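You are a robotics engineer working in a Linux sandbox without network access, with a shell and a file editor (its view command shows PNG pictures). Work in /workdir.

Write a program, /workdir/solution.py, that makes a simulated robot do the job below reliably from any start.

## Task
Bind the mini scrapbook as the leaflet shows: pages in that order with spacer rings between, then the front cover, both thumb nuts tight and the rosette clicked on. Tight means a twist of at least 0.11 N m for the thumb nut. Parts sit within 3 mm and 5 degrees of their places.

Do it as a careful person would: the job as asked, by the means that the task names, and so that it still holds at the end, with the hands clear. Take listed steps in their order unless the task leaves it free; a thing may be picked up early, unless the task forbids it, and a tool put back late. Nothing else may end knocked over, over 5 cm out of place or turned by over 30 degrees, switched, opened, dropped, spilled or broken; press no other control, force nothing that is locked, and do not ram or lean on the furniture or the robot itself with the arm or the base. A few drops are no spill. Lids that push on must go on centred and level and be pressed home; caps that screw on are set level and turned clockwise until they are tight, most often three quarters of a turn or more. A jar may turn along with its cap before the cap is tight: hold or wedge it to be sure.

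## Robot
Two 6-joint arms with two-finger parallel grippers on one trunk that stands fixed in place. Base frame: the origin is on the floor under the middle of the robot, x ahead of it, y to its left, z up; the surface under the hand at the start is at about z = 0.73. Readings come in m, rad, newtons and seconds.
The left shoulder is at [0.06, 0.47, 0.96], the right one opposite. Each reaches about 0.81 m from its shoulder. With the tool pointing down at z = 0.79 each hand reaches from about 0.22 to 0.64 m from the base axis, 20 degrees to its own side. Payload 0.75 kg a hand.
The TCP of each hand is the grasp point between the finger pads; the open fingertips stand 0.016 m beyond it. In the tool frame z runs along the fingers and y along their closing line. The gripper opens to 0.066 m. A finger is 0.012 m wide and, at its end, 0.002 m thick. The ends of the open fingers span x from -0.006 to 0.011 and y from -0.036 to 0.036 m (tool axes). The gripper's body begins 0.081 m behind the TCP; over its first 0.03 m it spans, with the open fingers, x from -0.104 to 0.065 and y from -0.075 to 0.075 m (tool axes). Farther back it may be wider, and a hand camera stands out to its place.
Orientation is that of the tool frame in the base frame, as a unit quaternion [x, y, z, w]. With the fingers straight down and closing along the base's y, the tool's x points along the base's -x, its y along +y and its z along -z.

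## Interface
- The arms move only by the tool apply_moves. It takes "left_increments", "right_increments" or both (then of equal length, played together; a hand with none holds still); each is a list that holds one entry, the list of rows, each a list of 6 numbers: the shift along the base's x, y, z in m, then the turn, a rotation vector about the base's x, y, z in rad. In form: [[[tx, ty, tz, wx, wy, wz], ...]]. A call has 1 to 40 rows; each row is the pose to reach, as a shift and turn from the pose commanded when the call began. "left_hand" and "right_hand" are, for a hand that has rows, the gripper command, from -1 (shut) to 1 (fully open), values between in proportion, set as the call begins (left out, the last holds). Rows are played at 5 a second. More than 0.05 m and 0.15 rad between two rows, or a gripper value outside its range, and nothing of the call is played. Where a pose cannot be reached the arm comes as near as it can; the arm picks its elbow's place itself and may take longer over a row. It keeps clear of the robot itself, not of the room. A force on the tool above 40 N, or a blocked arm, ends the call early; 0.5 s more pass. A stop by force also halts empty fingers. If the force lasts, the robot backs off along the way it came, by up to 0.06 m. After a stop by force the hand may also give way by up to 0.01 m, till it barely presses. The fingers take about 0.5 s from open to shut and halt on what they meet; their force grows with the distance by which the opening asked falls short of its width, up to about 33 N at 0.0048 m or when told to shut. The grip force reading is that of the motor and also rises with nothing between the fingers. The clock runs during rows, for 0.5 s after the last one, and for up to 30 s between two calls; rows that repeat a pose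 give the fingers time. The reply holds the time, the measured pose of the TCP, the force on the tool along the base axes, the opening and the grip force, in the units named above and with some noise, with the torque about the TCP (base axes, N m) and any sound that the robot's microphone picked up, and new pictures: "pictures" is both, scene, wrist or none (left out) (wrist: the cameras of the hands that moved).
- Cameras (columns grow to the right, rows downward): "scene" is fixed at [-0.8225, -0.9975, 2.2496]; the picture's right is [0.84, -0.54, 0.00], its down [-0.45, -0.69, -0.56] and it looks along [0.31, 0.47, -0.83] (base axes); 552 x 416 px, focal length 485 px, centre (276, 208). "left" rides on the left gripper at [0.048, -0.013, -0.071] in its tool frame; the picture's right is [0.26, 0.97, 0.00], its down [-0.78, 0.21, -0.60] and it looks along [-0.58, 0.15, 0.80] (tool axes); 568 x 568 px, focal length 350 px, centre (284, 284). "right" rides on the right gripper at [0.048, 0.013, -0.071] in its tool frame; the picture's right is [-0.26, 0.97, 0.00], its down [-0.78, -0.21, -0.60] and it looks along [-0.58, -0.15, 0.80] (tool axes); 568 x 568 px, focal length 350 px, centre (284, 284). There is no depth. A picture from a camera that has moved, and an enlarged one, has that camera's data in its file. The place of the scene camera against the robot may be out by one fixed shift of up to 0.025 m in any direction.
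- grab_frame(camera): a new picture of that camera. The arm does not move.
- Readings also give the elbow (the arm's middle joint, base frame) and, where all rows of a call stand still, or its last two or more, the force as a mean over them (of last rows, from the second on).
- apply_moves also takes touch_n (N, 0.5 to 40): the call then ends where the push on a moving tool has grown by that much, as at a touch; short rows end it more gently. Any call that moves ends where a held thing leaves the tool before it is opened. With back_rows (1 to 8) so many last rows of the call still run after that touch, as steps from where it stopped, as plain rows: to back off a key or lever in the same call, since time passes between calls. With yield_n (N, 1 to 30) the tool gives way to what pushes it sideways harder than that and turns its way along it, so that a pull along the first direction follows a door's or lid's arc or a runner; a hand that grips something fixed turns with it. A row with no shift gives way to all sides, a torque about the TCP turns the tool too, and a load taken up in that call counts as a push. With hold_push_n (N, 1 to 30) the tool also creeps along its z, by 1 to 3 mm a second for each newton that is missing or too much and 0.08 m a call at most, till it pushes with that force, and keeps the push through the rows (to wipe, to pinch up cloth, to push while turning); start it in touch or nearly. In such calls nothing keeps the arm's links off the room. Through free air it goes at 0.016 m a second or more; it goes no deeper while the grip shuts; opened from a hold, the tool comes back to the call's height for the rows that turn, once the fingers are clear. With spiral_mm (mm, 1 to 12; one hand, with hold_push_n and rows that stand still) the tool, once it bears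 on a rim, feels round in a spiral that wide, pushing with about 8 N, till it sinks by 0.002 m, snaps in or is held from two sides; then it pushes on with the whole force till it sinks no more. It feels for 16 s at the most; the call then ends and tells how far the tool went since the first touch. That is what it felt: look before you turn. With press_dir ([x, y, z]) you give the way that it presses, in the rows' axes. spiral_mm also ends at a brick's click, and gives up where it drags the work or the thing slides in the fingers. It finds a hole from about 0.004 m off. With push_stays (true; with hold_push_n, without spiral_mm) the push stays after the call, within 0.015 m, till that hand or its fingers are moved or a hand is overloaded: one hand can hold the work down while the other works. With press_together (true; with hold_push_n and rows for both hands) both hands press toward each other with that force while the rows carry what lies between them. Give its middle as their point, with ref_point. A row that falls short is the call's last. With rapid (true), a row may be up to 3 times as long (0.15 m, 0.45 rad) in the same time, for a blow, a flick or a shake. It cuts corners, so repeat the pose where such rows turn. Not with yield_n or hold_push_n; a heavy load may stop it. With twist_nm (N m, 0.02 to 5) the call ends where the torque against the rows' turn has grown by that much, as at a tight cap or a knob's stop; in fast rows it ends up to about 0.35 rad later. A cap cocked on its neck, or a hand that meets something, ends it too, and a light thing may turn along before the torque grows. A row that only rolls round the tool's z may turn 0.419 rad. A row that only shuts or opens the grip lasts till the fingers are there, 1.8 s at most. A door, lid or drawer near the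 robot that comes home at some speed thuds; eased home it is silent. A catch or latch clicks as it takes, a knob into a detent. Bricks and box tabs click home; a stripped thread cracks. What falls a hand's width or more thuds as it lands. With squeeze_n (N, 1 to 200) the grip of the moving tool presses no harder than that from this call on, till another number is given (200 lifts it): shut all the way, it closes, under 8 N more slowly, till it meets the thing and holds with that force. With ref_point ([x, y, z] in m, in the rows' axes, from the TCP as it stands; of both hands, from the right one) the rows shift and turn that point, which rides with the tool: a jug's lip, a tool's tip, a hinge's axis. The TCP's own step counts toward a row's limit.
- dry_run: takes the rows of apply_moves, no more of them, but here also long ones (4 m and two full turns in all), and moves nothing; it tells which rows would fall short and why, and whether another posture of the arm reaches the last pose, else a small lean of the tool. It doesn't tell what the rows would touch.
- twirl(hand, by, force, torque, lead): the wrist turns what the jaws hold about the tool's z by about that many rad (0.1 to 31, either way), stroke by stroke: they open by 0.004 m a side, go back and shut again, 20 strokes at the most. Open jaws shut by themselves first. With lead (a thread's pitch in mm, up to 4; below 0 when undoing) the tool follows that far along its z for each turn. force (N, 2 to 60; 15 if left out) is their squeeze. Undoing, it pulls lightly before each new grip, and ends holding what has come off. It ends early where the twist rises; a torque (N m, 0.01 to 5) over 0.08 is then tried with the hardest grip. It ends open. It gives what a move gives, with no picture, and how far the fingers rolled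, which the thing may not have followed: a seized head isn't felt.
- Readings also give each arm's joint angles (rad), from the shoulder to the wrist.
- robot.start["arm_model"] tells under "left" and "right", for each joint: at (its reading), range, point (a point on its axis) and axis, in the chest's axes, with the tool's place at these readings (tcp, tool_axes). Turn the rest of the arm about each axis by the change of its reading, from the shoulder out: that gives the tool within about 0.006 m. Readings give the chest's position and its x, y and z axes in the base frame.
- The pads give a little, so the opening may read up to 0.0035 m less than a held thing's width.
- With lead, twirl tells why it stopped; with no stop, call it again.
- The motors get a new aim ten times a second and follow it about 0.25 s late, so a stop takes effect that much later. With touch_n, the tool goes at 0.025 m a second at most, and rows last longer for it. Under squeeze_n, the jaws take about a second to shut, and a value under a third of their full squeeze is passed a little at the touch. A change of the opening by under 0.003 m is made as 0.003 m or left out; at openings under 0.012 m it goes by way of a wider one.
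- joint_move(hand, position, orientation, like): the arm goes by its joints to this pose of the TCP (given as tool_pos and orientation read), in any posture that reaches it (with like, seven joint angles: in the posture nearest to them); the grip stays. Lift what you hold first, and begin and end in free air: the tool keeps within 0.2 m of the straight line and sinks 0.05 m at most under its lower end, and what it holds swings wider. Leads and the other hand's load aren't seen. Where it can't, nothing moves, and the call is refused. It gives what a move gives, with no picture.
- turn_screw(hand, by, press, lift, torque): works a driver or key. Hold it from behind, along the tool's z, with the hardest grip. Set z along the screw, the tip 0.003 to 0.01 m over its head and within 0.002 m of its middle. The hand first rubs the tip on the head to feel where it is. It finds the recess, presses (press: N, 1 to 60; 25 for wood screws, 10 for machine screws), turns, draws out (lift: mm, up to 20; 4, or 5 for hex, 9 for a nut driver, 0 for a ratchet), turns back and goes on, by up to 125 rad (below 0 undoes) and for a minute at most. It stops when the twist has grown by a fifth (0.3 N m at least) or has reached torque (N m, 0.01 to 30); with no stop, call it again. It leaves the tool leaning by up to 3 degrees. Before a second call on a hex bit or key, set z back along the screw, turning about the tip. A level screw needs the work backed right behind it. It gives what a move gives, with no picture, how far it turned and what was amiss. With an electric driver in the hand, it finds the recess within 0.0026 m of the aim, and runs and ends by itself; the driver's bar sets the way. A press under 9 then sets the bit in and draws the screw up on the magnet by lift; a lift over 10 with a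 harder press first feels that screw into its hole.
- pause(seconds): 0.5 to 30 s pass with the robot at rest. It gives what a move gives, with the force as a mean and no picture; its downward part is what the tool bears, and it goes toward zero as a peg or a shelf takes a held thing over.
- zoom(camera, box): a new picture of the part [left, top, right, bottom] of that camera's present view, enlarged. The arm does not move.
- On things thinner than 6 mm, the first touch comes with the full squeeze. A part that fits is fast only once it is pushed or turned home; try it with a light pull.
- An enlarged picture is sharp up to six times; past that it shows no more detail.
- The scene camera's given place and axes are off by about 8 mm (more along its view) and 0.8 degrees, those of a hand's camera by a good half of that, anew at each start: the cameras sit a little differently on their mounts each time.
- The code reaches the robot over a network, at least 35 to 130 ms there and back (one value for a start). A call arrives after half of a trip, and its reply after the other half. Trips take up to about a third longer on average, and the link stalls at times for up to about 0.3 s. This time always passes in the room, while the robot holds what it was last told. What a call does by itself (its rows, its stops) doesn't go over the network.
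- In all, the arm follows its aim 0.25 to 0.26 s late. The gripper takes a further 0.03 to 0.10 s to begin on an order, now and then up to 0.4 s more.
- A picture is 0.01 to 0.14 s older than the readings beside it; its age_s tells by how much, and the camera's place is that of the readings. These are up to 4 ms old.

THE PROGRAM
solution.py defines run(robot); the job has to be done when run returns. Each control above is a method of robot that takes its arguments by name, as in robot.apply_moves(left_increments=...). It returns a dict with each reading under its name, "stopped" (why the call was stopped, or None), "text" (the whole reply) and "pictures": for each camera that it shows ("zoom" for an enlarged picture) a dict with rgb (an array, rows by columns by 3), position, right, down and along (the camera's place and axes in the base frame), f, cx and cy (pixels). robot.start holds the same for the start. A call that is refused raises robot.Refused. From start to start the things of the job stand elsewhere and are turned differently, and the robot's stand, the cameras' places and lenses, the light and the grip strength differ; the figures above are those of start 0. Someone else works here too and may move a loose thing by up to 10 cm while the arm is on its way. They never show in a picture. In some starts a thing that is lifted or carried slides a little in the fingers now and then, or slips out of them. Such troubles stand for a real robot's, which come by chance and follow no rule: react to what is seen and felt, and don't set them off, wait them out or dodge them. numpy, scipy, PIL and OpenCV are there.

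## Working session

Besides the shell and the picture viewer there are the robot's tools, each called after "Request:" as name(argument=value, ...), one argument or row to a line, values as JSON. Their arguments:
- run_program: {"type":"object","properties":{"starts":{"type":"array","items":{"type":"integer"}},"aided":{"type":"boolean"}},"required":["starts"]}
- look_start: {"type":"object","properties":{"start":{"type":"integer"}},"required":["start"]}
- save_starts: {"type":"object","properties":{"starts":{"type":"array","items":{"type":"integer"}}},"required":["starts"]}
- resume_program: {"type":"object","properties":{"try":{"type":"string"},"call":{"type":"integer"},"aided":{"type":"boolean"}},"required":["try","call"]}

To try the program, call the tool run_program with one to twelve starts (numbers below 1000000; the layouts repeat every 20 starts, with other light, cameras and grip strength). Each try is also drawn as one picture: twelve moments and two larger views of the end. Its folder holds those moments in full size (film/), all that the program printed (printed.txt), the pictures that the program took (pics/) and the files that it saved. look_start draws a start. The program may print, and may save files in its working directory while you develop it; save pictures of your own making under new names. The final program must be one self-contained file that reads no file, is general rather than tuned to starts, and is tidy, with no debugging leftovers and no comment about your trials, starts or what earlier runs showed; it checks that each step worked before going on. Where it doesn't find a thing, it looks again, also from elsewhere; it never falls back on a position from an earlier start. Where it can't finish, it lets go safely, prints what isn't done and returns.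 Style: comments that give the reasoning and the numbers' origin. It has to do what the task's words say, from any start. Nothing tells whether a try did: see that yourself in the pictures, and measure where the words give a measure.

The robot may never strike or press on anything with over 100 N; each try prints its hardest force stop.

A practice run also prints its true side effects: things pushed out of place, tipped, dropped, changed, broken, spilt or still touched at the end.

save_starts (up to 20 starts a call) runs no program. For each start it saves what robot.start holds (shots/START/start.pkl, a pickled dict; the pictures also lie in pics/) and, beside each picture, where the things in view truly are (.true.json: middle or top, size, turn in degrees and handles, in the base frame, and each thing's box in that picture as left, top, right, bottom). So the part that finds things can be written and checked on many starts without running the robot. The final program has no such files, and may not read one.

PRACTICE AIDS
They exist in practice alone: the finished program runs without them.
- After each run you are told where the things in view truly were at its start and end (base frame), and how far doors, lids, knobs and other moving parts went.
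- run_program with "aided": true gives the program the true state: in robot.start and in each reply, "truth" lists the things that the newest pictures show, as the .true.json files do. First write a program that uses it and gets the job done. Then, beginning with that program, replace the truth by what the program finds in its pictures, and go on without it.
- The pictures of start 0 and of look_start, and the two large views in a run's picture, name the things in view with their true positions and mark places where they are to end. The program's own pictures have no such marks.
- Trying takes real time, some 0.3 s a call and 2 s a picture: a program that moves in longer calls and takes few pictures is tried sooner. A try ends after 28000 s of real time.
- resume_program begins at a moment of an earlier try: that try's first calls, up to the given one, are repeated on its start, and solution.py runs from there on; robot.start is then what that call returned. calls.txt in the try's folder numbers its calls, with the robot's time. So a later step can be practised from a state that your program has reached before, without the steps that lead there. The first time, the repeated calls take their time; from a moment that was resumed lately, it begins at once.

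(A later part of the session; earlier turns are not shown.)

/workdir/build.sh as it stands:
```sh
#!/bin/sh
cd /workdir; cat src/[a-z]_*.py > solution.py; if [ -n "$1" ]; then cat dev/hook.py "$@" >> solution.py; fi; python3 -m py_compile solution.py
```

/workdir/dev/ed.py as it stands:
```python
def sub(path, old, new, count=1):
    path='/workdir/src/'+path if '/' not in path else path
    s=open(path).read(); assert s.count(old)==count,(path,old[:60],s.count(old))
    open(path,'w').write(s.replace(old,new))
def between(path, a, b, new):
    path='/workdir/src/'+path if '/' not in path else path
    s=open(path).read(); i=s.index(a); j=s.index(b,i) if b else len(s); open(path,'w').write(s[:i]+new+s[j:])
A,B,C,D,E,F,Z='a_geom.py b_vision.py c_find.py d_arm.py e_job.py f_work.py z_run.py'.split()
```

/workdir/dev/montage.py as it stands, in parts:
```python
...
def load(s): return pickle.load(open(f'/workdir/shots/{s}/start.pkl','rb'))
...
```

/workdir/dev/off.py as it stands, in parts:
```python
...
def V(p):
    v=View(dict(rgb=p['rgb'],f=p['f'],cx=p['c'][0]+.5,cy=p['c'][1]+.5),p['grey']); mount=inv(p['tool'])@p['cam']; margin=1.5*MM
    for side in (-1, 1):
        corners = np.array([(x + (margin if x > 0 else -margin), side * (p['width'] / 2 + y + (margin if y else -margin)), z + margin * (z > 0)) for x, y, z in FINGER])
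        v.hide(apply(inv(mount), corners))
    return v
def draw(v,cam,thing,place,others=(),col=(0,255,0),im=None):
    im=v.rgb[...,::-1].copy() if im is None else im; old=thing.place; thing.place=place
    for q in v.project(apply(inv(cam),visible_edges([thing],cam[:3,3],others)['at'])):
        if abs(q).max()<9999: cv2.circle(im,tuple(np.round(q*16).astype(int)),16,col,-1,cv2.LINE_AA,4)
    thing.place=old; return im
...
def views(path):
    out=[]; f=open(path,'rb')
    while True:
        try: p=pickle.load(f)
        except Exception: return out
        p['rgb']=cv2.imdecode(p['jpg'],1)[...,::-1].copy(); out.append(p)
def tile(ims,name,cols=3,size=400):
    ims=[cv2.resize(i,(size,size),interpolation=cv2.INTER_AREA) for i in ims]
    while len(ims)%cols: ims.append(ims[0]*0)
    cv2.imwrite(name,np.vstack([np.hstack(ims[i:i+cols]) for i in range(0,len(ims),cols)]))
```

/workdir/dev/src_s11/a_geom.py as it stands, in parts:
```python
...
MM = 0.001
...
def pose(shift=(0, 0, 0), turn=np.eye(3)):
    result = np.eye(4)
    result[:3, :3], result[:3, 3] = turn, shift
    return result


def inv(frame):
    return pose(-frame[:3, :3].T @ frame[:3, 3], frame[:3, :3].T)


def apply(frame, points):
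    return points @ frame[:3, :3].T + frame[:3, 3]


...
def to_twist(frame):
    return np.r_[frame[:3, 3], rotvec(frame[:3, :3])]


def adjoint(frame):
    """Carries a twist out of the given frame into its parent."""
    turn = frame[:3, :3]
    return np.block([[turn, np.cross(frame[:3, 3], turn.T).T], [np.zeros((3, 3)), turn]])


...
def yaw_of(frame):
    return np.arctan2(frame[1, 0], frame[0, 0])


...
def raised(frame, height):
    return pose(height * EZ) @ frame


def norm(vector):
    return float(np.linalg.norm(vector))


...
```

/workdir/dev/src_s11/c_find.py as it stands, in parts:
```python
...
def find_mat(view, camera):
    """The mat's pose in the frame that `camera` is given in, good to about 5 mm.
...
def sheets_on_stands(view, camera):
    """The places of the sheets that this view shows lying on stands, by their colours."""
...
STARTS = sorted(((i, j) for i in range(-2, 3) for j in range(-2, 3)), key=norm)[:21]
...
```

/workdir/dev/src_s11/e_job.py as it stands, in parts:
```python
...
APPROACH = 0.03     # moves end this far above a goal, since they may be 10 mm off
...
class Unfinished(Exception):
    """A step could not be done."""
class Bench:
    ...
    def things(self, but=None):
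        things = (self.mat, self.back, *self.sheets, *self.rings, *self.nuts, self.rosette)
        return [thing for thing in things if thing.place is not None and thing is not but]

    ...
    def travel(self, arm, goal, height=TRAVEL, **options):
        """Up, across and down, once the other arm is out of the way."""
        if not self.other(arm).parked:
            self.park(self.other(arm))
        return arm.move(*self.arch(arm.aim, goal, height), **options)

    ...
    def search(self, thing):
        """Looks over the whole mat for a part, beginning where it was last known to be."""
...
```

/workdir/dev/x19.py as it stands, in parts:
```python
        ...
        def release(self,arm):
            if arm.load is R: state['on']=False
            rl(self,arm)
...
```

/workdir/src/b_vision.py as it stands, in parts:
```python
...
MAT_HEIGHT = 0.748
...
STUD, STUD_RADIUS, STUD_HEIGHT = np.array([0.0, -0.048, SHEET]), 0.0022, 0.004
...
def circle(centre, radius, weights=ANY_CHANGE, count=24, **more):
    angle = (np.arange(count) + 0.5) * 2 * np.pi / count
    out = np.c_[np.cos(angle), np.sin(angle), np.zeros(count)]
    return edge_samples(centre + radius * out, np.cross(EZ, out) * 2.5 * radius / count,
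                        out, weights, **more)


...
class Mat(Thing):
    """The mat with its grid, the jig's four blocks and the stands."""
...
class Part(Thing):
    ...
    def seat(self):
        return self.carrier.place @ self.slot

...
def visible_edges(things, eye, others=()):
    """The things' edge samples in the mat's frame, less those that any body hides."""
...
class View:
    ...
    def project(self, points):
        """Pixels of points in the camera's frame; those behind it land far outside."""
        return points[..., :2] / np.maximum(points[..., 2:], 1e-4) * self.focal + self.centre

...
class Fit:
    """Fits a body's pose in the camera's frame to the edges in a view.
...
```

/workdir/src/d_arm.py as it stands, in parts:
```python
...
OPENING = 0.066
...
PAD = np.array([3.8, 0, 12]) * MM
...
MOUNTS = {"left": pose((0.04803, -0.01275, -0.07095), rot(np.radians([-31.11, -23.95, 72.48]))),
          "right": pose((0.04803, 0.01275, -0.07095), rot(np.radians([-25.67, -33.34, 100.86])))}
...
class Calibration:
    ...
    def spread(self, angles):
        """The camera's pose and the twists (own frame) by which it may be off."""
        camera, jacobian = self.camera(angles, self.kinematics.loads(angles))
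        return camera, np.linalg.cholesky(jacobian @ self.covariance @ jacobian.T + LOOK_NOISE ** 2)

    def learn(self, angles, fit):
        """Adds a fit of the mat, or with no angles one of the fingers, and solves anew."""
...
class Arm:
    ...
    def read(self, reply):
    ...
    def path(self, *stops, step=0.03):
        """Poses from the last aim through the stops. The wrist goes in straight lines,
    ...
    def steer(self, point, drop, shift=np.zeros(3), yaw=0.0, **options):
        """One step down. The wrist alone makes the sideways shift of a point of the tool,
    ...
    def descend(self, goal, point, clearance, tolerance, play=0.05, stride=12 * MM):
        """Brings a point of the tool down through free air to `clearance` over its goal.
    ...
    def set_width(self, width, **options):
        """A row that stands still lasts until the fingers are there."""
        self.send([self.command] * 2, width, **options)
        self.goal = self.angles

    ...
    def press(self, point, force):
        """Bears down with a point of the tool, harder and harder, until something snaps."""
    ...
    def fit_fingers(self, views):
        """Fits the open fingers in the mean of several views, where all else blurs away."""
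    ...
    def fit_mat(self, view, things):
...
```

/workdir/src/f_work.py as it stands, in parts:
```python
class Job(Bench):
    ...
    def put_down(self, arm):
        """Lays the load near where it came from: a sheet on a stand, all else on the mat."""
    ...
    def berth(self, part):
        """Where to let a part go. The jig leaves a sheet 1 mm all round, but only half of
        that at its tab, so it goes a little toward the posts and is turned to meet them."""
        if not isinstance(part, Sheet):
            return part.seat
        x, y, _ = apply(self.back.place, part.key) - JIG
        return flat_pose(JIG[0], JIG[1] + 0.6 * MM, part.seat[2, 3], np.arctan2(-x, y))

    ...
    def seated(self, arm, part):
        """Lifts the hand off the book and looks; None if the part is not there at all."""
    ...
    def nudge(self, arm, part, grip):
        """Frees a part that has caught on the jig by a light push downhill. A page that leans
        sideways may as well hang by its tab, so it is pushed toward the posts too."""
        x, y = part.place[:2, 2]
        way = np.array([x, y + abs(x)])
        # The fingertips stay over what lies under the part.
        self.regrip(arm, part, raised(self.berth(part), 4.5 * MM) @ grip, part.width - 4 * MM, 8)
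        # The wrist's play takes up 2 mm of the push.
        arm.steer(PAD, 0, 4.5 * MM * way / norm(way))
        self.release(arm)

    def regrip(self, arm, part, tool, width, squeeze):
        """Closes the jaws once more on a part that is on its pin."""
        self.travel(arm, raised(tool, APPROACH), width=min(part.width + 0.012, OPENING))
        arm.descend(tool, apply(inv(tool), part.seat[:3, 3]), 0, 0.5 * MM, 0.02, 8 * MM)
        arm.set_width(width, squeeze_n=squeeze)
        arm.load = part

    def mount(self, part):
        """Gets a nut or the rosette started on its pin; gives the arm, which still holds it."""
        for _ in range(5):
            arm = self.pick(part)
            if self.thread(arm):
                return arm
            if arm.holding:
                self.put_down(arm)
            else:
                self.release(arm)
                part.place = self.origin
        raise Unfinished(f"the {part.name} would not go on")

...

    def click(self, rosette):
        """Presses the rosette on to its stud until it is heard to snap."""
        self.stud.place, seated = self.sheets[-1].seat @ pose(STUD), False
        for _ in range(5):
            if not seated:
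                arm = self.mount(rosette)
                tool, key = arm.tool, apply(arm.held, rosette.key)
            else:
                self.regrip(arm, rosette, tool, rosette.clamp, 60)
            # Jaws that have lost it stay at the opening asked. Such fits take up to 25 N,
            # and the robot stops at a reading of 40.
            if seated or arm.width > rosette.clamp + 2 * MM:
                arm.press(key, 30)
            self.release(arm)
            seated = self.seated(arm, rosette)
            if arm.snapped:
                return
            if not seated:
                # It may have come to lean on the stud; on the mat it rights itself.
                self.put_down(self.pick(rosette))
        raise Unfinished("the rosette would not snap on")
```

```bash
cd /workdir && cat > dev/t70.py <<'EOF'
import sys; sys.path.insert(0,'/workdir/dev')
from off import *
vs=views('/workdir/runs/050_start406/views.pkl')
print(len(vs))
ims=[]
mat=Mat()
for i,p in enumerate(vs):
    v=V(p)
    im=draw(v,p['cam'],mat,np.eye(4)) if i>=3 else p['rgb'][...,::-1].copy()
    print(i,p['side'],p['grey'],to_twist(inv(MOUNTS[p['side']])@inv(p['tool'])@p['cam'])*np.r_[[1e3]*3,[57.3]*3])
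    ims.append(im)
tile(ims[:9],'/workdir/dev/o.png',3,500)
EOF
python3 dev/t70.py
```

```text
11
0 left [146. 151. 164.] [0. 0. 0. 0. 0. 0.]
1 right [135. 139. 155.] [ 0.  0. -0.  0.  0.  0.]
2 right [125. 129. 144.] [-0.  0. -0.  0.  0.  0.]
3 right [125. 129. 144.] [-0.  -2.4 10.4 -0.1 -0.1  0.1]
4 right [125. 129. 144.] [-0.  -2.4 10.4 -0.1 -0.1  0.1]
5 right [125. 129. 144.] [-0.  -2.4 10.4 -0.1 -0.1  0.1]
6 right [125. 129. 144.] [-0.  -2.4 10.4 -0.1 -0.1  0.1]
7 right [125. 129. 144.] [-0.  -2.4 10.4 -0.1 -0.1  0.1]
8 right [125. 129. 144.] [-0.  -2.4 10.4 -0.1 -0.1  0.1]
9 right [125. 129. 144.] [-0.  -2.4 10.4 -0.1 -0.1  0.1]
10 right [125. 129. 144.] [-0.  -2.4 10.4 -0.1 -0.1  0.1]
```

View /workdir/dev/o.png

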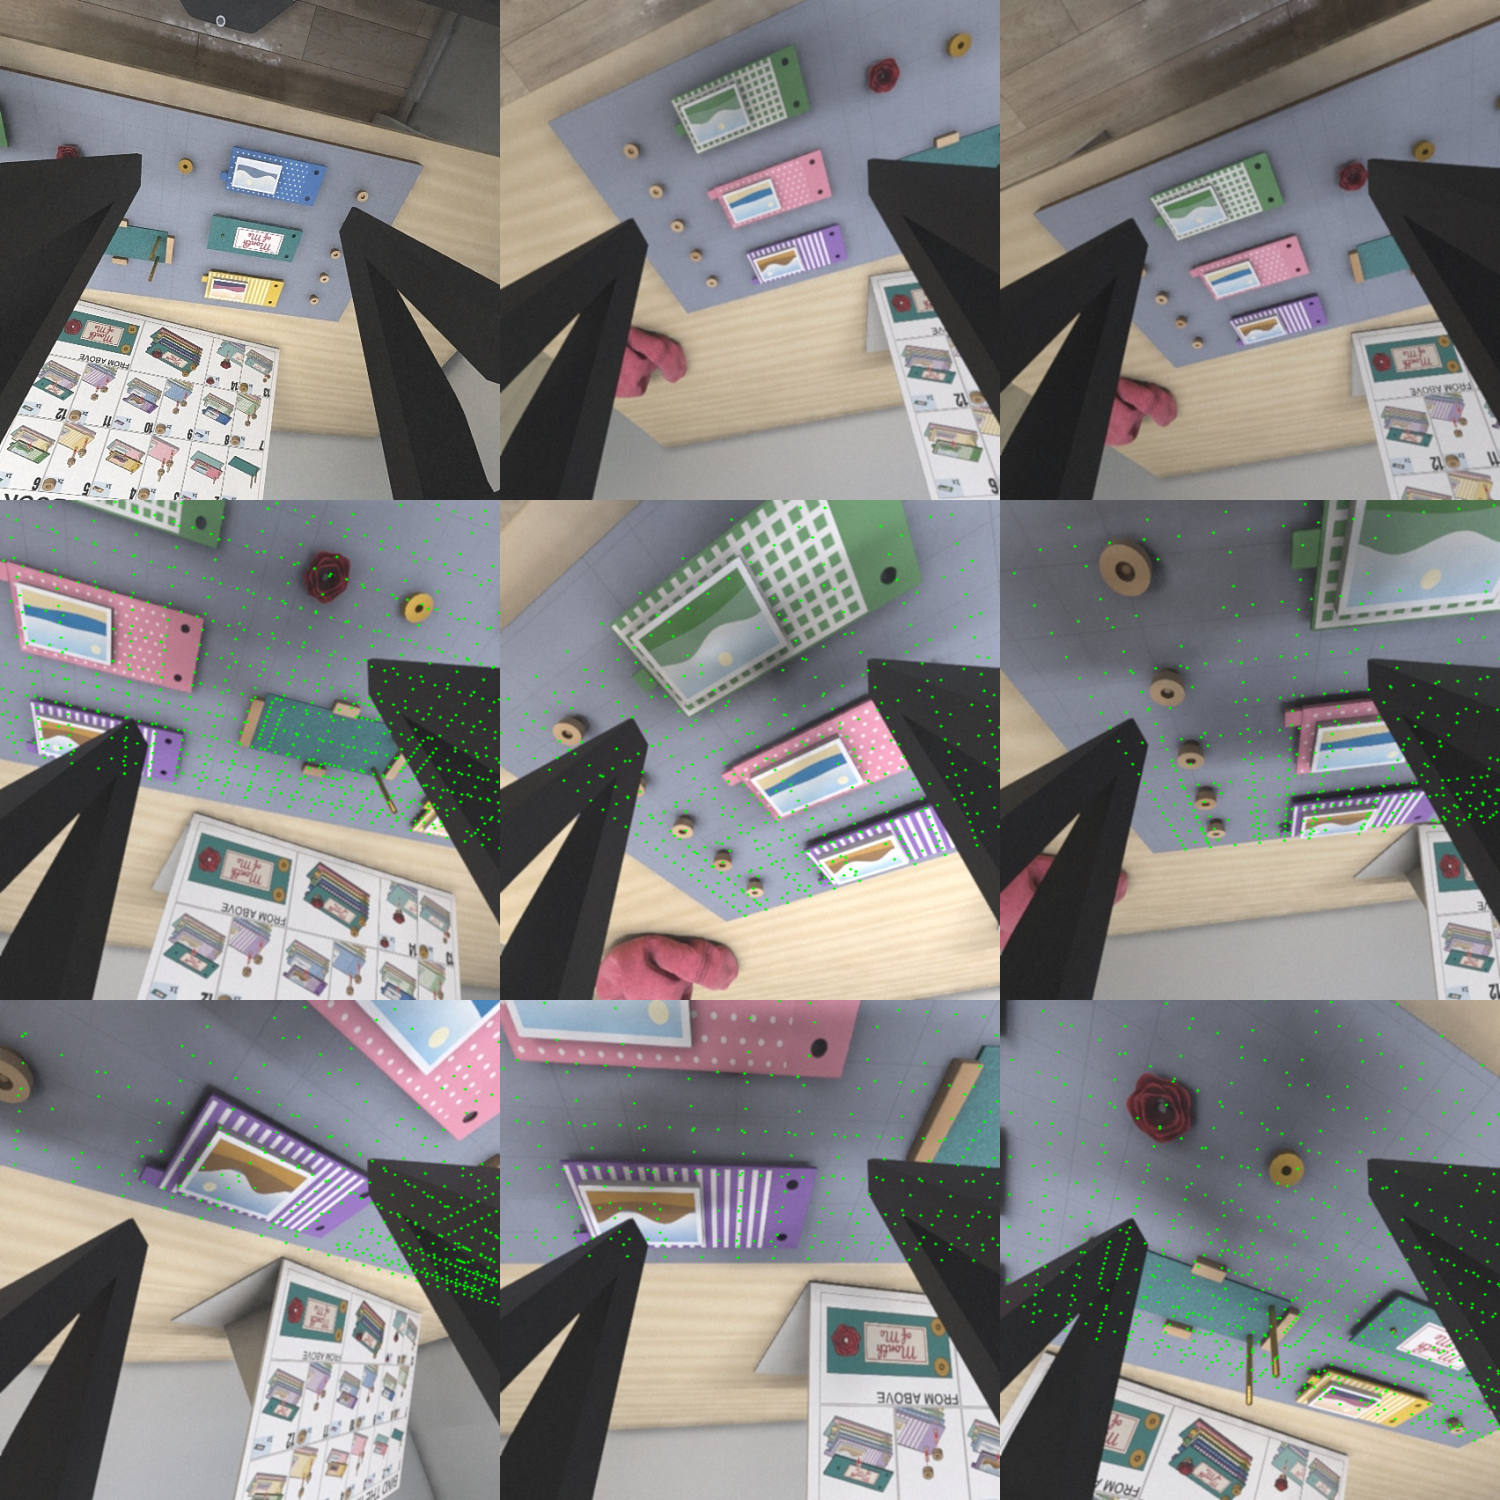

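```bash
cd /workdir && cat dev/offj.py; cat > dev/t71.py <<'EOF'
import sys; sys.path.insert(0,'/workdir/dev')
import glob,pickle,numpy as np,cv2
g={}; exec(''.join(open(f).read() for f in sorted(glob.glob('/workdir/src/[a-z]_*.py'))),g); globals().update({k:v for k,v in g.items() if not k.startswith('__')})
from off import views,draw,tile
np.set_printoptions(precision=1, suppress=True, linewidth=220)
g['trace']=lambda *a:None
start=pickle.load(open('/workdir/shots/6/start.pkl','rb'))
class R: pass
R.start=start
vs=views('/workdir/runs/050_start406/views.pkl')
def pic(p): return dict(rgb=p['rgb'],f=p['f'],cx=p['c'][0]+.5,cy=p['c'][1]+.5)
job=Job(R); arm=job.right
arm.grey=None; arm.lens=arm.view(pic(vs[1]))
arm.angles=vs[2]['angles']; arm.grey=None
view=arm.view(pic(vs[2]))
fing=arm.fit_fingers([arm.lens,view]); print('fing',fing.support); arm.calibration.learn(None,fing)
mat=find_mat(view,raised(arm.camera,MAT_HEIGHT)); print(mat[:3,3]*1e3,np.degrees(yaw_of(mat)))
places=sheets_on_stands(view,inv(mat)@raised(arm.camera,MAT_HEIGHT)); print({k:v[:3,3]*1e3 for k,v in places.items()})
for s in job.sheets:
    if s.colour in places and places[s.colour][1,3]<0: s.place=places[s.colour]
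arm.calibration.nominal_base=inv(mat)
def dr(view,cam):
    im=cv2.resize(view.rgb[...,::-1],None,fx=2,fy=2,interpolation=cv2.INTER_CUBIC)
    e=visible_edges(job.things(),cam[:3,3]); e=e[~e['line']]
    for q in view.project(apply(inv(cam),e['at'])):
        if abs(q).max()<9999: cv2.circle(im,tuple(np.round((q*2+.5)*16).astype(int)),20,(0,255,0),-1,cv2.LINE_AA,4)
    return im
ims=[dr(view,arm.camera)]
fit=arm.fit_mat(view,job.things()); print(fit.support,fit.count)
ims.append(dr(view,inv(fit.pose)))
arm.calibration.learn(arm.angles,fit)
print(arm.calibration.errors*1e3)
cv2.imwrite('/workdir/dev/o.png',np.hstack([i[200:900,:900] for i in ims]))
for p in vs[3:]:
    arm.angles=p['angles']; v=arm.view(pic(p)); cam,spread=arm.calibration.spread(arm.angles)
    distance = cam[2, 3] / max(-cam[2, 2], 0.5)
    doubt = 3 * v.focal * norm(spread[:2] / distance + spread[[4, 3]] * [[1], [-1]])
    fit=arm.fit_mat(v,job.things()); print('doubt %.1f'%doubt,'%.2f'%fit.support,fit.count)
EOF
python3 dev/t71.py
```

```text
import pickle,numpy as np,sys,time,types,glob
_m=sys.modules['sol']=types.ModuleType('sol')
exec(''.join(open(f).read() for f in sorted(glob.glob('/workdir/src/[a-z]_*.py'))),_m.__dict__)
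_m.trace=_m.trace2=_m.trace3=lambda *a:None
globals().update({k:v for k,v in _m.__dict__.items() if not k.startswith('__')})
np.set_printoptions(precision=1, suppress=True, linewidth=220)
def J(f): return pickle.load(open('/workdir/runs/'+f,'rb'))
fing 1.0
[465. -59. 748.] 8.0
{'green': array([-100., -200.,    7.]), 'pink': array([   0., -200.,    7.])}
0.8795321637426904 329
[  9.8  -1.3   0.6  13.8  -0.4 -25.5  -0.1   0.   -0.    0.    6.9 -15.1  -0.    1.5   1.5   0.   -2.4  10.4  -1.4  -1.7   1.8]
doubt 32.5 0.37 249
doubt 36.3 0.46 229
doubt 48.6 0.11 132
doubt 56.0 0.00 23
doubt 69.6 0.27 88
doubt 56.1 0.12 93
doubt 55.7 0.27 135
doubt 56.1 0.10 22
```

View /workdir/dev/o.png

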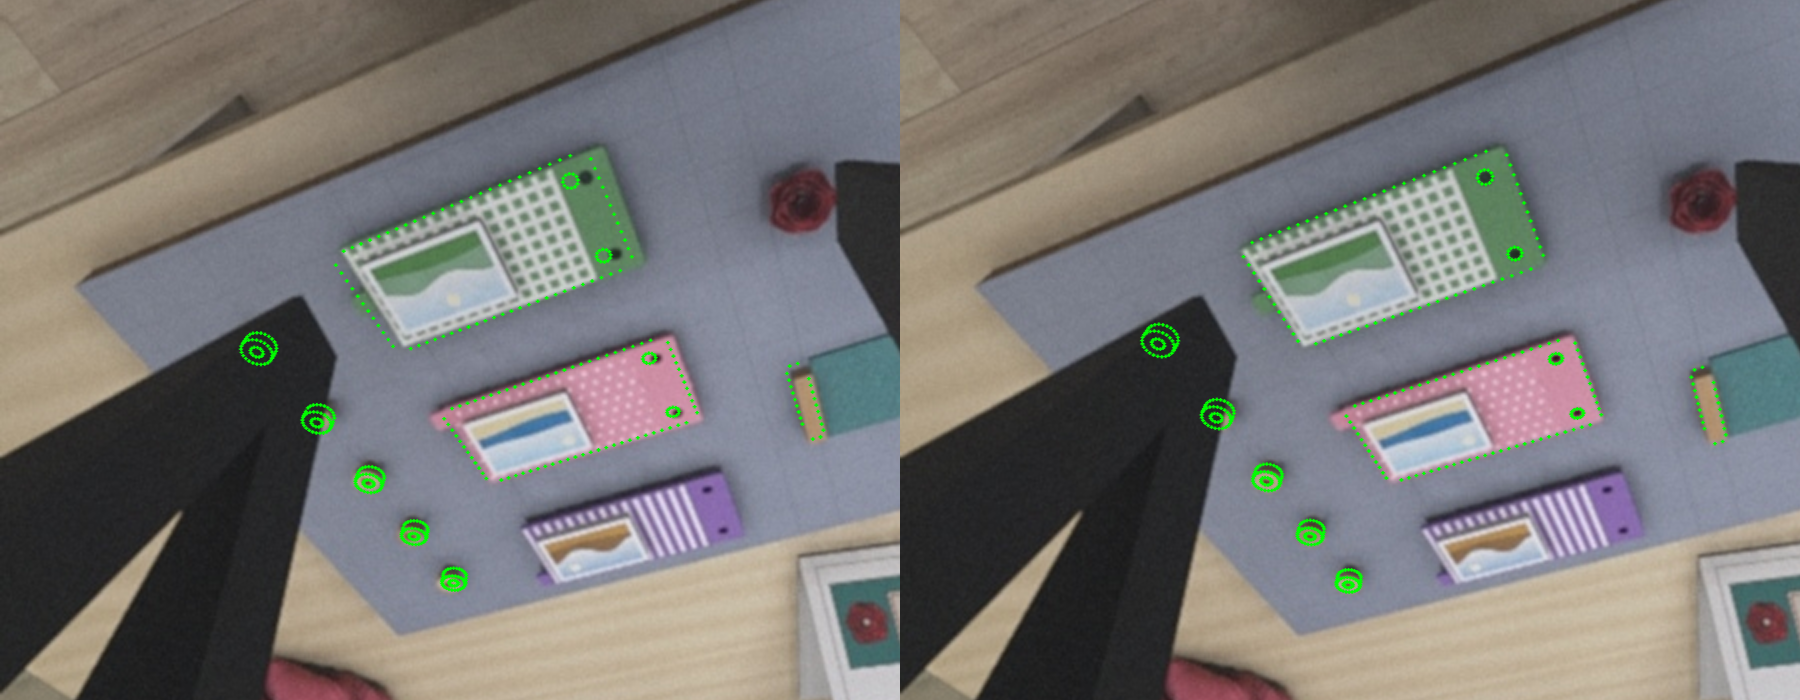

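```bash
cd /workdir && cp -r src dev/src_s12 && python3 - <<'EOF'
import sys; sys.path.insert(0,'dev')
from ed import *
between(D,"    def fit_mat(self, view, things):","",'''    def fit_mat(self, view, things):
        camera, spread = self.calibration.spread(self.angles)
        # How the errors move the view's middle, in pixels, sets where and how far to search.
        distance = camera[2, 3] / max(-camera[2, 2], 0.5)
        motion = view.focal * (spread[:2] / distance + spread[[4, 3]] * [[1], [-1]])
        reaches = [reach for reach in (20, 14, 10, 7, 5) if reach < 4.5 * norm(motion)] + [4, 3]
        spread = 2 * adjoint(camera) @ spread @ np.linalg.svd(motion)[2].T
        fits = []
        for start in STARTS:
            fits.append(Fit(view, lambda eye: visible_edges(things, eye), inv(camera), spread,
                            reaches, 0.75 * np.array(start)))
            if fits[-1].support > 0.7:
                break
        return max(fits, key=lambda fit: fit.support)


''')
EOF
cat > dev/t72.py <<'EOF'
import sys,time; sys.path.insert(0,'/workdir/dev')
import glob,pickle,numpy as np,cv2
g={}; exec(''.join(open(f).read() for f in sorted(glob.glob('/workdir/src/[a-z]_*.py'))),g); globals().update({k:v for k,v in g.items() if not k.startswith('__')})
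np.set_printoptions(precision=1, suppress=True, linewidth=220)
g['trace']=lambda *a:None
N=[0]; _i=Fit.__init__
def init(s,*a,**k): N[0]+=1; _i(s,*a,**k)
Fit.__init__=init
def views(path,n):
    out=[]; f=open(path,'rb')
    for _ in range(n):
        try: p=pickle.load(f)
        except Exception: break
        p['rgb']=cv2.imdecode(p['jpg'],1)[...,::-1].copy(); out.append(p)
    return out
def pic(p): return dict(rgb=p['rgb'],f=p['f'],cx=p['c'][0]+.5,cy=p['c'][1]+.5)
for run in sys.argv[1:]:
    s=int(run.split('start')[-1])
    class R: pass
    R.start=pickle.load(open('/workdir/shots/%d/start.pkl'%(s%20),'rb'))
    vs=views(run+'/views.pkl',22); job=Job(R); out=[]
    for arm,lens in ((job.right,vs[1]),(job.left,vs[0])):
        mine=[p for p in vs[2:] if p['side']==arm.side][:9]
        if not mine: continue
        arm.grey=None; arm.lens=arm.view(pic(lens)); arm.angles=mine[0]['angles']; arm.grey=None
        view=arm.view(pic(mine[0])); fing=arm.fit_fingers([arm.lens,view]); arm.calibration.learn(None,fing)
        mat=find_mat(view,raised(arm.camera,MAT_HEIGHT)); places=sheets_on_stands(view,inv(mat)@raised(arm.camera,MAT_HEIGHT)); n=0
        for sh in job.sheets:
            if sh.colour in places and places[sh.colour][1,3]*arm.sign>0: sh.place=places[sh.colour]; n+=1
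        arm.calibration.nominal_base=inv(mat); out.append('| yaw %3.0f n%d'%(np.degrees(yaw_of(mat)),n))
        for p in mine:
            arm.angles=p['angles']; N[0]=0; fit=arm.fit_mat(arm.view(pic(p)),job.things())
            out.append('%2d%s'%(min(fit.support*100,99),'' if N[0]==1 else '(%d)'%N[0]))
            if fit.support>.5 and fit.count>60: arm.calibration.learn(arm.angles,fit)
    print(s,*out,flush=True)
EOF
time python3 dev/t72.py runs/050_start* runs/049_start* runs/043_start*
```

```text
402 | yaw   0 n3 80 85 84 86 88 90 85 76 89 | yaw  -2 n3 92 79 92 85 79 86 78 76 82
403 | yaw   4 n3 84 87 86 84 87 93 89 79 73 | yaw  -2 n3 93 81 92 84 81 87 80 78 89
404 | yaw  -2 n3 86 87 89 90 91 93 87 80 84 | yaw   0 n3 94 82 93 85 82 89 84 81 90
405 | yaw   4 n3 83 86 90 88 86 93 88 82 79 | yaw   2 n3 92 83 92 85 82 89 81 82 89
406 | yaw   8 n2 86 89(4) 93 91 96 85 87 78 71
407 | yaw  -2 n3 84 86 81 83 89 92 87 80 85 | yaw   0 n3 93 86 92 92 86 90 79 86 92
290 | yaw   8 n3 75 82 86 85 80 90 85 74 89 | yaw   2 n3 93 79 91 80 81 87 75 76 88
311 | yaw   2 n3 81 83 85 87 84 90 90 73 84 | yaw   0 n3 94 83 92 80 78 89 83 80 88
324 | yaw  -2 n3 82 86 86 89 88 91 91 78 84 | yaw   0 n3 90 78 91 81 83 89 79 74 84
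356 | yaw   0 n3 80 86 86 91 83 90 90 80 88 | yaw   0 n3 92 75 93 87 79 86 74 75 84
359 | yaw  -2 n3 82 85 87 90 88 94 88 79 87 | yaw   0 n3 90 75 88 77 79 84 77 70(5) 70(20)
360 | yaw  -2 n3 80 85 85 86 89 90 89 79 89 | yaw   0 n3 89 84 87 86 84 87 80 80 78
362 | yaw   0 n3 77 85 79 85 84 90 85 72 77 | yaw  -2 n3 93 83 92 86 82 89 85 82 89
365 | yaw   4 n3 83 84 89 83 86 91 84 79 82 | yaw   2 n3 91 81 90 86 86 89 78 80 82
367 | yaw  -2 n3 83 84 87 90 90 91 89 80 83 | yaw   2 n3 92 80 91 82 80 88 82 79 87
382 | yaw   0 n3 82 79 83 83 87 91 87 72 70(6) | yaw  -2 n3 93 79 91 85 77 84 80 77 90
386 | yaw   8 n3 83 88 85 89 87 91 83 78 83 | yaw   0 n3 89 79 93 89 86 91 74 76 80
393 | yaw   2 n3 86 87 88 87 80 92 89 78 76 | yaw   0 n3 92 85 91 86 85 91 85 84 91
280 | yaw  -2 n3 82 85 84 89 87 91 90 76 85 | yaw   0 n3 92 86 92 88 83 89 84 85 81
281 | yaw   4 n3 79 84 85 86 89 93 87 79 84 | yaw  -2 n3 94 82 91 83 83 88 83 82 90
282 | yaw   0 n3 79 79 83 81 82 87 82 71 65(21) | yaw  -2 n3 90 75 90 82 78 86 77 75 80
283 | yaw   4 n3 81 85 88 89 86 92 86 79 88 | yaw  -2 n3 94 83 93 87 84 91 82 85 89
284 | yaw  -2 n3 85 85 89 90 89 91 89 80 85 | yaw   0 n3 93 81 91 83 80 87 81 73 84
286 | yaw   8 n3 81 85(4) 82 88 88 88 86 79 83 | yaw   0 n3 91 80 91 82 79 88 77 74 80
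287 | yaw  -2 n3 81 86 83 87 88 89 84 77 87 | yaw   0 n3 93 80 92 88 84 89 81 81 91
289 | yaw   2 n3 84 86 87 89 88 89 88 78 84 | yaw   2 n3 91 81 93 85 80 89 79 77 87
290 | yaw   8 n3 76 78 77 74 85 75
295 | yaw  -4 n1 46(21) 30(21) 35(21) 51(21) 50(21)  0(21) 49(21)  0(21)  0(21) | yaw   2 n3 89 81 91 89 93 83 81 85
296 | yaw   0 n3 81 83 83 90 83 88 85 73 83 | yaw   0 n3 90 79 94 87 83 87 81 76 86
298 | yaw   2 n3 81 85 82 84 82 90 87 73 74 | yaw  -6 n3 87 85 94 90 93 88 83 79 86
real	2m23.553s
user	2m25.265s
sys	0m4.325s
```

```bash
cd /workdir && grep -n "> pick rosette" runs/050_start403/log.txt | head; awk '/> click/{f=1} f' runs/050_start403/log.txt | grep -v "desc\|PIC\|sink" | cut -c1-200 | head -90
```

```text
115:  97.3 > pick rosette
177: 149.2 > pick rosette
201: 172.9 > pick rosette
260: 215.2 > pick rosette
  97.3 > click rosette
  97.3 > mount rosette
  97.3 > pick rosette
  97.3 > search rosette
 103.3    r see rosette 0.88 [-1.8 -1.3 -0. ] 0.0
 103.3 > plan rosette 
 103.3   plan right lean 6 slide 0 at [-75.3 -62.6  -0. ] yaw 86 tilt 0
 107.0    r see rosette 1.00 [ 0.4 -0.3  0. ] 0.0
 107.0 > take right rosette  
 113.8   width 0.0 -> 23.8 force 7.0
 115.2 < take True
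 115.2 > thread right
 118.0 TRUTH rosette(428,-70,808|58|1)
 118.0    r see rosette 0.83 [ 0.7  0.  -0. ] 0.7
 118.0 INJECT [ 2.2  0.  -2.3]
 118.0    r see stud 0.86 [0.7 0.  0. ] 0.1
 124.2   width 22.0 -> 27.0 force 23.9
 128.5 < thread True
 129.4 press 4.0 [ 46.1 -52.3   7.2] F [-1.6 -2.   5.7] e [ 0 -5 -1 -1  6  1] tau [-0.01, -2.96, -1.06, 0.02, 0.08, 0.0] w 27.0 [([428, -24, 754], 0), ([427, -74, 766], 0), ([428, -24, 778], 0)]
 130.4 press 6.5 [ 45.9 -52.6   7.2] F [-1.3 -1.   8.3] e [0 0 5 0 3 0] tau [0.22, -4.6, -2.17, 0.04, -0.2, -0.01] w 27.0 [([428, -25, 754], 0), ([427, -74, 766], 0), ([428, -24, 778], 0)]
 131.4 press 9.0 [ 45.8 -52.8   6.9] F [ 0.8  1.7 12. ] e [-1  5  9  2  4  0] tau [0.24, -7.19, -4.33, 0.14, -0.9, 0.01] w 27.0 [([428, -25, 754], 0), ([427, -74, 766], 0), ([428, -24, 778], 0)]
 132.4 press 11.5 [ 45.7 -52.9   6.9] F [ 8.9  9.5 14.7] e [-1 11 13  2  5  0] tau [-0.55, -10.18, -8.37, -0.15, -2.64, 0.03] w 27.0 [([428, -25, 754], 0), ([427, -75, 766], 0), ([428, -25, 778], 0)]
 133.4 press 14.0 [ 44.3 -55.1   5.9] F [ 8.2  9.1 17.9] e [ 1 21  5  1 10  2] tau [-0.42, -11.8, -9.05, -0.11, -2.58, 0.06] w 27.0 [([428, -25, 754], 0), ([426, -76, 765], 12), ([428, -25, 778], 0)]
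 134.4 press 16.5 [ 44.  -55.4   5.9] F [ 1.6  0.2 19.2] e [ 1 26 10  0  9  3] tau [-0.62, -10.93, -6.09, -0.09, -0.87, 0.02] w 27.0 [([428, -25, 754], 0), ([425, -76, 765], 13), ([428, -25, 778], 0)]
 135.3 press 19.0 [ 43.  -57.2   4.8] F [ 1.3  3.6 22.2] e [ 1 31 11  2  6  2] tau [0.65, -12.79, -7.55, 0.25, -1.2, 0.04] w 27.0 [([428, -25, 754], 0), ([425, -77, 765], 23), ([428, -25, 778], 0)]
 136.3 press 21.5 [ 43.  -57.3   4.9] F [ 9.9 11.4 25.1] e [ 1 37 15  2  7  2] tau [-0.39, -16.08, -11.9, 0.03, -3.12, 0.12] w 27.0 [([428, -25, 754], 0), ([425, -78, 765], 23), ([428, -25, 778], 0)]
 137.3 press 24.0 [ 42.9 -57.4   4.9] F [ 8.8  8.7 27.1] e [ 1 43 19  2  8  2] tau [-0.82, -16.82, -11.68, -0.15, -2.78, 0.09] w 27.0 [([428, -25, 754], 0), ([425, -78, 765], 23), ([428, -25, 778], 0)
 138.3 press 26.5 [ 42.9 -57.6   4.9] F [ 6.5  7.9 29.2] e [ 1 49 22  2 10  2] tau [-0.08, -17.8, -11.79, -0.01, -2.64, 0.04] w 27.0 [([428, -25, 754], 0), ([424, -78, 765], 23), ([428, -25, 778], 0)]
 139.8 press 29.0 [ 40.  -58.1   0.2] F [ 3.8  3.1 23.8] e [-2 48 22  1 13  1] tau [-0.54, -14.09, -8.59, 0.04, -1.68, 0.01] w 23.8 [([428, -25, 754], 0), ([423, -80, 767], 36), ([428, -25, 778], 0)]
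 141.1 > release right
 142.3   width 38.5 -> 38.3 force 0.1
 142.3 > seated right rosette
 145.1 TRUTH cover(428,-25,754|-90|0) rosette(420,-79,765|84|58) cover(427,-25,778|-90|0)
 145.1    r see rosette 0.50 [-8.7  3.8  0. ] 0.0
 145.1    r see back cover 0.00 [-0.  0.  0.] 0.0
 147.2    r see rosette 0.46 [ 5.6 -0.1  0. ] 0.0
 147.2    r see back cover 0.95 [-0.1  0.2 -0.1] 0.0
 149.2    r see rosette 0.74 [-9.2  4.5  0. ] 0.0
 149.2    r see back cover 0.95 [-0.2  0.3 -0.1] 0.0
 149.2 < seated False
 149.2 > pick rosette
 149.2 > plan rosette 
 149.2   plan right lean 6 slide 0 at [ 36.4 -57.    5.9] yaw 76 tilt 0
 152.6    r see rosette 0.75 [-1.3 -0.1 -0. ] 0.0
 152.6 > take right rosette  
 161.4   width 0.0 -> 17.4 force 4.0
 162.8 < take True
 162.8 > put_down right
 170.4 > release right
 171.5   width 38.5 -> 38.3 force 0.1
 172.9 > mount rosette
 172.9 > pick rosette
 172.9 > plan rosette 
 172.9   plan right lean 6 slide 0 at [-20. -60.   0.] yaw 52 tilt 0
 175.8 TRUTH rosette(370,-86,759|68|59)
 175.8    r see rosette 0.70 [-0.6 -8.3 -0. ] 0.0
 175.8 > plan rosette 
 175.8   plan right lean 6 slide 0 at [-13.8 -65.5   0. ] yaw 51 tilt 0
 178.7    r see rosette 0.75 [ 1.5 -0.7  0. ] 0.0
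 178.7 > take right rosette  
 186.7   width 0.0 -> 20.3 force 3.4
 188.1 < take True
 188.1 > thread right
 190.1 TRUTH rosette(429,-72,809|69|60)
 190.1    r see rosette 0.46 [-1. -0.  0.] 0.5
 190.1    r see stud 0.86 [-0.9 -0.5  0. ] 0.1
 197.3   width 22.0 -> 21.5 force 0.0
 207.1 < thread True
 207.1 > release right
 208.3   width 38.5 -> 38.3 force 0.0
 208.3 > seated right rosette
 211.1 TRUTH rosette(423,-82,765|50|59)
 211.1    r see rosette 0.54 [1.9 5.1 0. ] 0.0
 211.1    r see back cover 0.00 [-0.  0.  0.] 0.0
 213.2    r see rosette 0.52 [-1.2  6.9 -0. ] 0.0
 213.2    r see back cover 0.96 [0.  0.2 0. ] 0.0
 215.2    r see rosette 0.73 [-8.5 -1.9  0. ] 0.0
 215.2    r see back cover 0.97 [ 0.   0.5 -0.1] 0.0
 215.2 < seated False
 215.2 > pick rosette
 215.2 > plan rosette 
 215.2   plan right lean 6 slide 0 at [ 41.  -60.7   5.9] yaw 90 tilt 0
 219.0    r see rosette 0.52 [-2.2  3.8 -0. ] 0.0
 219.0 > search rosette
 222.5    r see rosette 0.69 [-3.  -1.3  0. ] 0.0
 222.5 > plan rosette 
 222.5   plan right lean 6 slide 0 at [  13.6 -142.9   10. ] yaw 42 tilt 0
 226.3    r see rosette 0.61 [-6.1 -0.1 -0. ] 0.0
 226.3 > plan rosette 
 226.3   plan right lean 6 slide 0 at [   9.2 -147.1   10. ] yaw 42 tilt 0
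```

```bash
cd /workdir && cat dev/x19.py; for s in 402 404 405 407; do echo == $s; awk '/> click/{f=1} f' runs/050_start$s/log.txt | grep "INJECT\|press\|TRUTH ros\|< seated\|> put_down\|regrip\| in \|snap" | cut -c1-60,170-250 | head -24; done; echo; for f in runs/0{36,37,39,43,49}_start*/log.txt; do grep " press " $f | tail -1 | awk '{printf "%s ", $3}'; done; echo;  for f in runs/0{36,37,39,43,49}_start*/log.txt; do grep -c " press " $f | tr '\n' ' '; done
```

```text
def run(robot):
    robot=Spy(robot,2400); job=Job(robot)
    try:
        job.prepare()
        cover=job.sheets[-1]; job.stack(cover.assign(job.back,SHEET*EZ,POST_TOP))
        R=job.rosette; R.assign(job.stud,0*EZ,STUD_HEIGHT)
        me=Job.measure; mo=Job.put_down; state={'on':True,'true':None}
        err=MM*np.array([(2.2,0,0),(2.2,0,-2.3),(-2.0,0,-2.3),(0,1.8,0),(0,-2,-2.3),(-2,0,0)][START%6])
        def measure(self,arm,view,resting=False):
            if arm.load is not R or not state['on']: return me(self,arm,view,resting)
            if state['true'] is not None: arm.held=state['true']
            r=me(self,arm,view,resting); state['true']=arm.held
            arm.held=inv(arm.tool)@pose(rot(arm.bearing(arm.tool[:3,3])*EZ)@err)@arm.tool@arm.held; log('INJECT',err*1e3); return r
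        rl=Job.release
        def release(self,arm):
            if arm.load is R: state['on']=False
            rl(self,arm)
        Job.measure=measure; Job.release=release
        job.click(R); print('clicked',err*1e3)
    except Exception: log(traceback.format_exc()); print(traceback.format_exc()[-200:])
    job.withdraw()
== 402
 112.7 TRUTH rosette(428,-71,808|42|0)
 112.7 INJECT [2.2 0.  0. ]
 126.8 press 4.0 [ 45.7 -51.3   6.9] F [-6.  -7.5  5. ] e [ 0), ([428, -25, 778], 0)]
 127.8 press 6.5 [ 45.6 -51.4   6.6] F [-0.8 -0.4  8.1] e [028, -25, 778], 0)]
 128.8 press 9.0 [ 45.3 -51.9   6.4] F [ 7.4  7.2 10.3] e [-], 0), ([428, -25, 778], 0)]
 129.8 TEXT heard: snap
 129.8 press 11.5 [ 45.4 -51.6   5.7] F [5.2 4.5 8.5] e [-1 ), ([428, -25, 778], 0)]
 135.1 < seated True
== 404
 120.3 TRUTH rosette(427,-122,806|86|1)
 120.3 INJECT [-2.   0.  -2.3]
 133.8 press 4.0 [ 45.4 -53.6   7.1] F [-1.2 -0.9  4.4] e [ , 1), ([428, -75, 778], 0)]
 134.8 press 6.5 [ 45.3 -53.7   7. ] F [0.9 1.3 8.6] e [-1  , ([428, -75, 778], 0)]
 135.8 press 9.0 [ 43.7 -54.9   4. ] F [-0.4 -1.   8.2] e [-63], 0), ([427, -75, 778], 0)]
 136.7 TEXT heard: snap
 136.7 press 11.5 [ 43.2 -54.9   3. ] F [0.7 1.9 9.3] e [-2  0), ([427, -75, 778], 0)]
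 141.9 TRUTH rosette(427,-123,763|86|0)
 141.9 < seated True
== 405
 119.9 TRUTH rosette(426,-71,807|-4|1)
 119.9 INJECT [0.  1.8 0. ]
 131.0 TRUTH rosette(431,-74,766|-4|2)
 131.0 INJECT [0.  1.8 0. ]
 131.0    r in [ 0.8 -0.1 -0.6] 0.0 [0.3 1.4 8.7] w 27.3 lea
 133.0 TRUTH rosette(427,-76,803|-4|0)
 133.0 INJECT [0.  1.8 0. ]
 149.8 TRUTH rosette(430,-74,766|-4|1)
 149.8 INJECT [0.  1.8 0. ]
 149.8    r in [-0.4  0.2 -0.6] 0.0 [-5.2 -5.3 10.1] w 27.3 
 151.7 INJECT [0.  1.8 0. ]
 164.1 INJECT [0.  1.8 0. ]
 164.1    r in [ 0.9  0.1 -0.6] 0.0 [-5.4 -5.8 10.3] w 27.3 
 166.0 TRUTH rosette(427,-75,802|-4|0)
 166.0 INJECT [0.  1.8 0. ]
 181.7 press 4.0 [ 45.  -51.6   6.6] F [-1.2 -0.6  5.8] e [ , 1), ([428, -25, 778], 0)]
 182.7 press 6.5 [ 44.6 -52.    6.2] F [3.9 4.1 8. ] e [ 0 -1), ([428, -25, 778], 0)]
 183.7 TEXT heard: snap
 183.7 press 9.0 [ 44.2 -51.7   5.3] F [ 2.9  4.2 10.5] e [- 1), ([428, -25, 778], 0)]
 189.3 TRUTH rosette(428,-73,763|-4|0)
 189.3 < seated True
== 407
 110.5 TRUTH rosette(425,-73,803|86|0)
 110.5 INJECT [-2.  0.  0.]
 123.6 INJECT [-2.  0.  0.]
 123.6    r in [ 0.7  1.7 -0.4] 0.0 [-3.  -3.2  8.1] w 27.0 
 125.5 TRUTH rosette(427,-72,802|86|0)
 125.5 INJECT [-2.  0.  0.]
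 136.7 press 4.0 [ 44.9 -53.8   6.3] F [0.8 2.  6.7] e [ 1 - ([428, -24, 778], 0)]
 137.7 TEXT heard: snap
 137.7 press 6.5 [ 44.  -54.6   5.6] F [-4.7 -2.7  4.6] e [ , ([428, -25, 778], 0)]
 143.0 TRUTH rosette(428,-73,763|86|0)
 143.0 < seated True

9.0 6.5 6.5 9.0 4.0 6.5 9.0 6.5 9.0 9.0 9.0 9.0 9.0 21.5 6.5 6.5 6.5 9.0 4.0 9.0 6.5 9.0 4.0 6.5 6.5 6.5 9.0 4.0 4.0 6.5 11.5 9.0 6.5 4.0 9.0 9.0 9.0 6.5 9.0 29.0 4.0 4.0 4.0 
3 2 2 3 1 2 3 0 2 3 14 3 0 3 3 8 2 0 2 2 3 1 3 2 3 1 2 2 2 3 1 1 0 2 4 3 2 1 3 3 3 2 3 55 1 1 0 1 
```

```bash
cd /workdir && python3 - <<'EOF'
import sys; sys.path.insert(0,'dev')
from ed import *
between(F,"    def click(self, rosette):","",'''    def click(self, rosette):
        """Presses the rosette on to its stud until it is heard to snap.

        Off the stud's middle it tips in the jaws from about 14 N on. So it is pressed lightly
        at first, and taken anew from the mat before each harder try; such fits take up to 25 N.
        """
        self.stud.place = self.sheets[-1].seat @ pose(STUD)
        for force in (12, 17, 22, 30, 30):
            arm = self.mount(rosette)
            # Jaws that have lost it stay at the opening asked.
            held = arm.width > rosette.clamp + 2 * MM
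            if held:
                arm.press(apply(arm.held, rosette.key), force)
            if arm.snapped:
                self.release(arm)
                if self.seated(arm, rosette) is False:
                    raise Unfinished("the rosette has snapped, but seems to sit off its place")
                return
            self.put_down(arm)
        raise Unfinished("the rosette would not snap on")
''')
sub(F,'''            held = arm.width > rosette.clamp + 2 * MM
            if held:
''','''            if arm.width > rosette.clamp + 2 * MM:
''')
between(F,"        # The fingertips stay over what lies under the part.","    def mount(self, part):",'''        # The fingertips stay over what lies under the part.
        tool = raised(self.berth(part), 4.5 * MM) @ grip
        self.travel(arm, raised(tool, APPROACH), width=min(part.width + 0.012, OPENING))
        arm.descend(tool, apply(inv(tool), part.seat[:3, 3]), 0, 0.5 * MM, 0.02, 8 * MM)
        arm.set_width(part.width - 4 * MM, squeeze_n=8)
        arm.load = part
        # The wrist's play takes up 2 mm of the push.
        arm.steer(PAD, 0, 4.5 * MM * way / norm(way))
        self.release(arm)

''')
EOF
grep -n "regrip" src/*.py; ./build.sh dev/x19.py
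```

```text
(no output)
```

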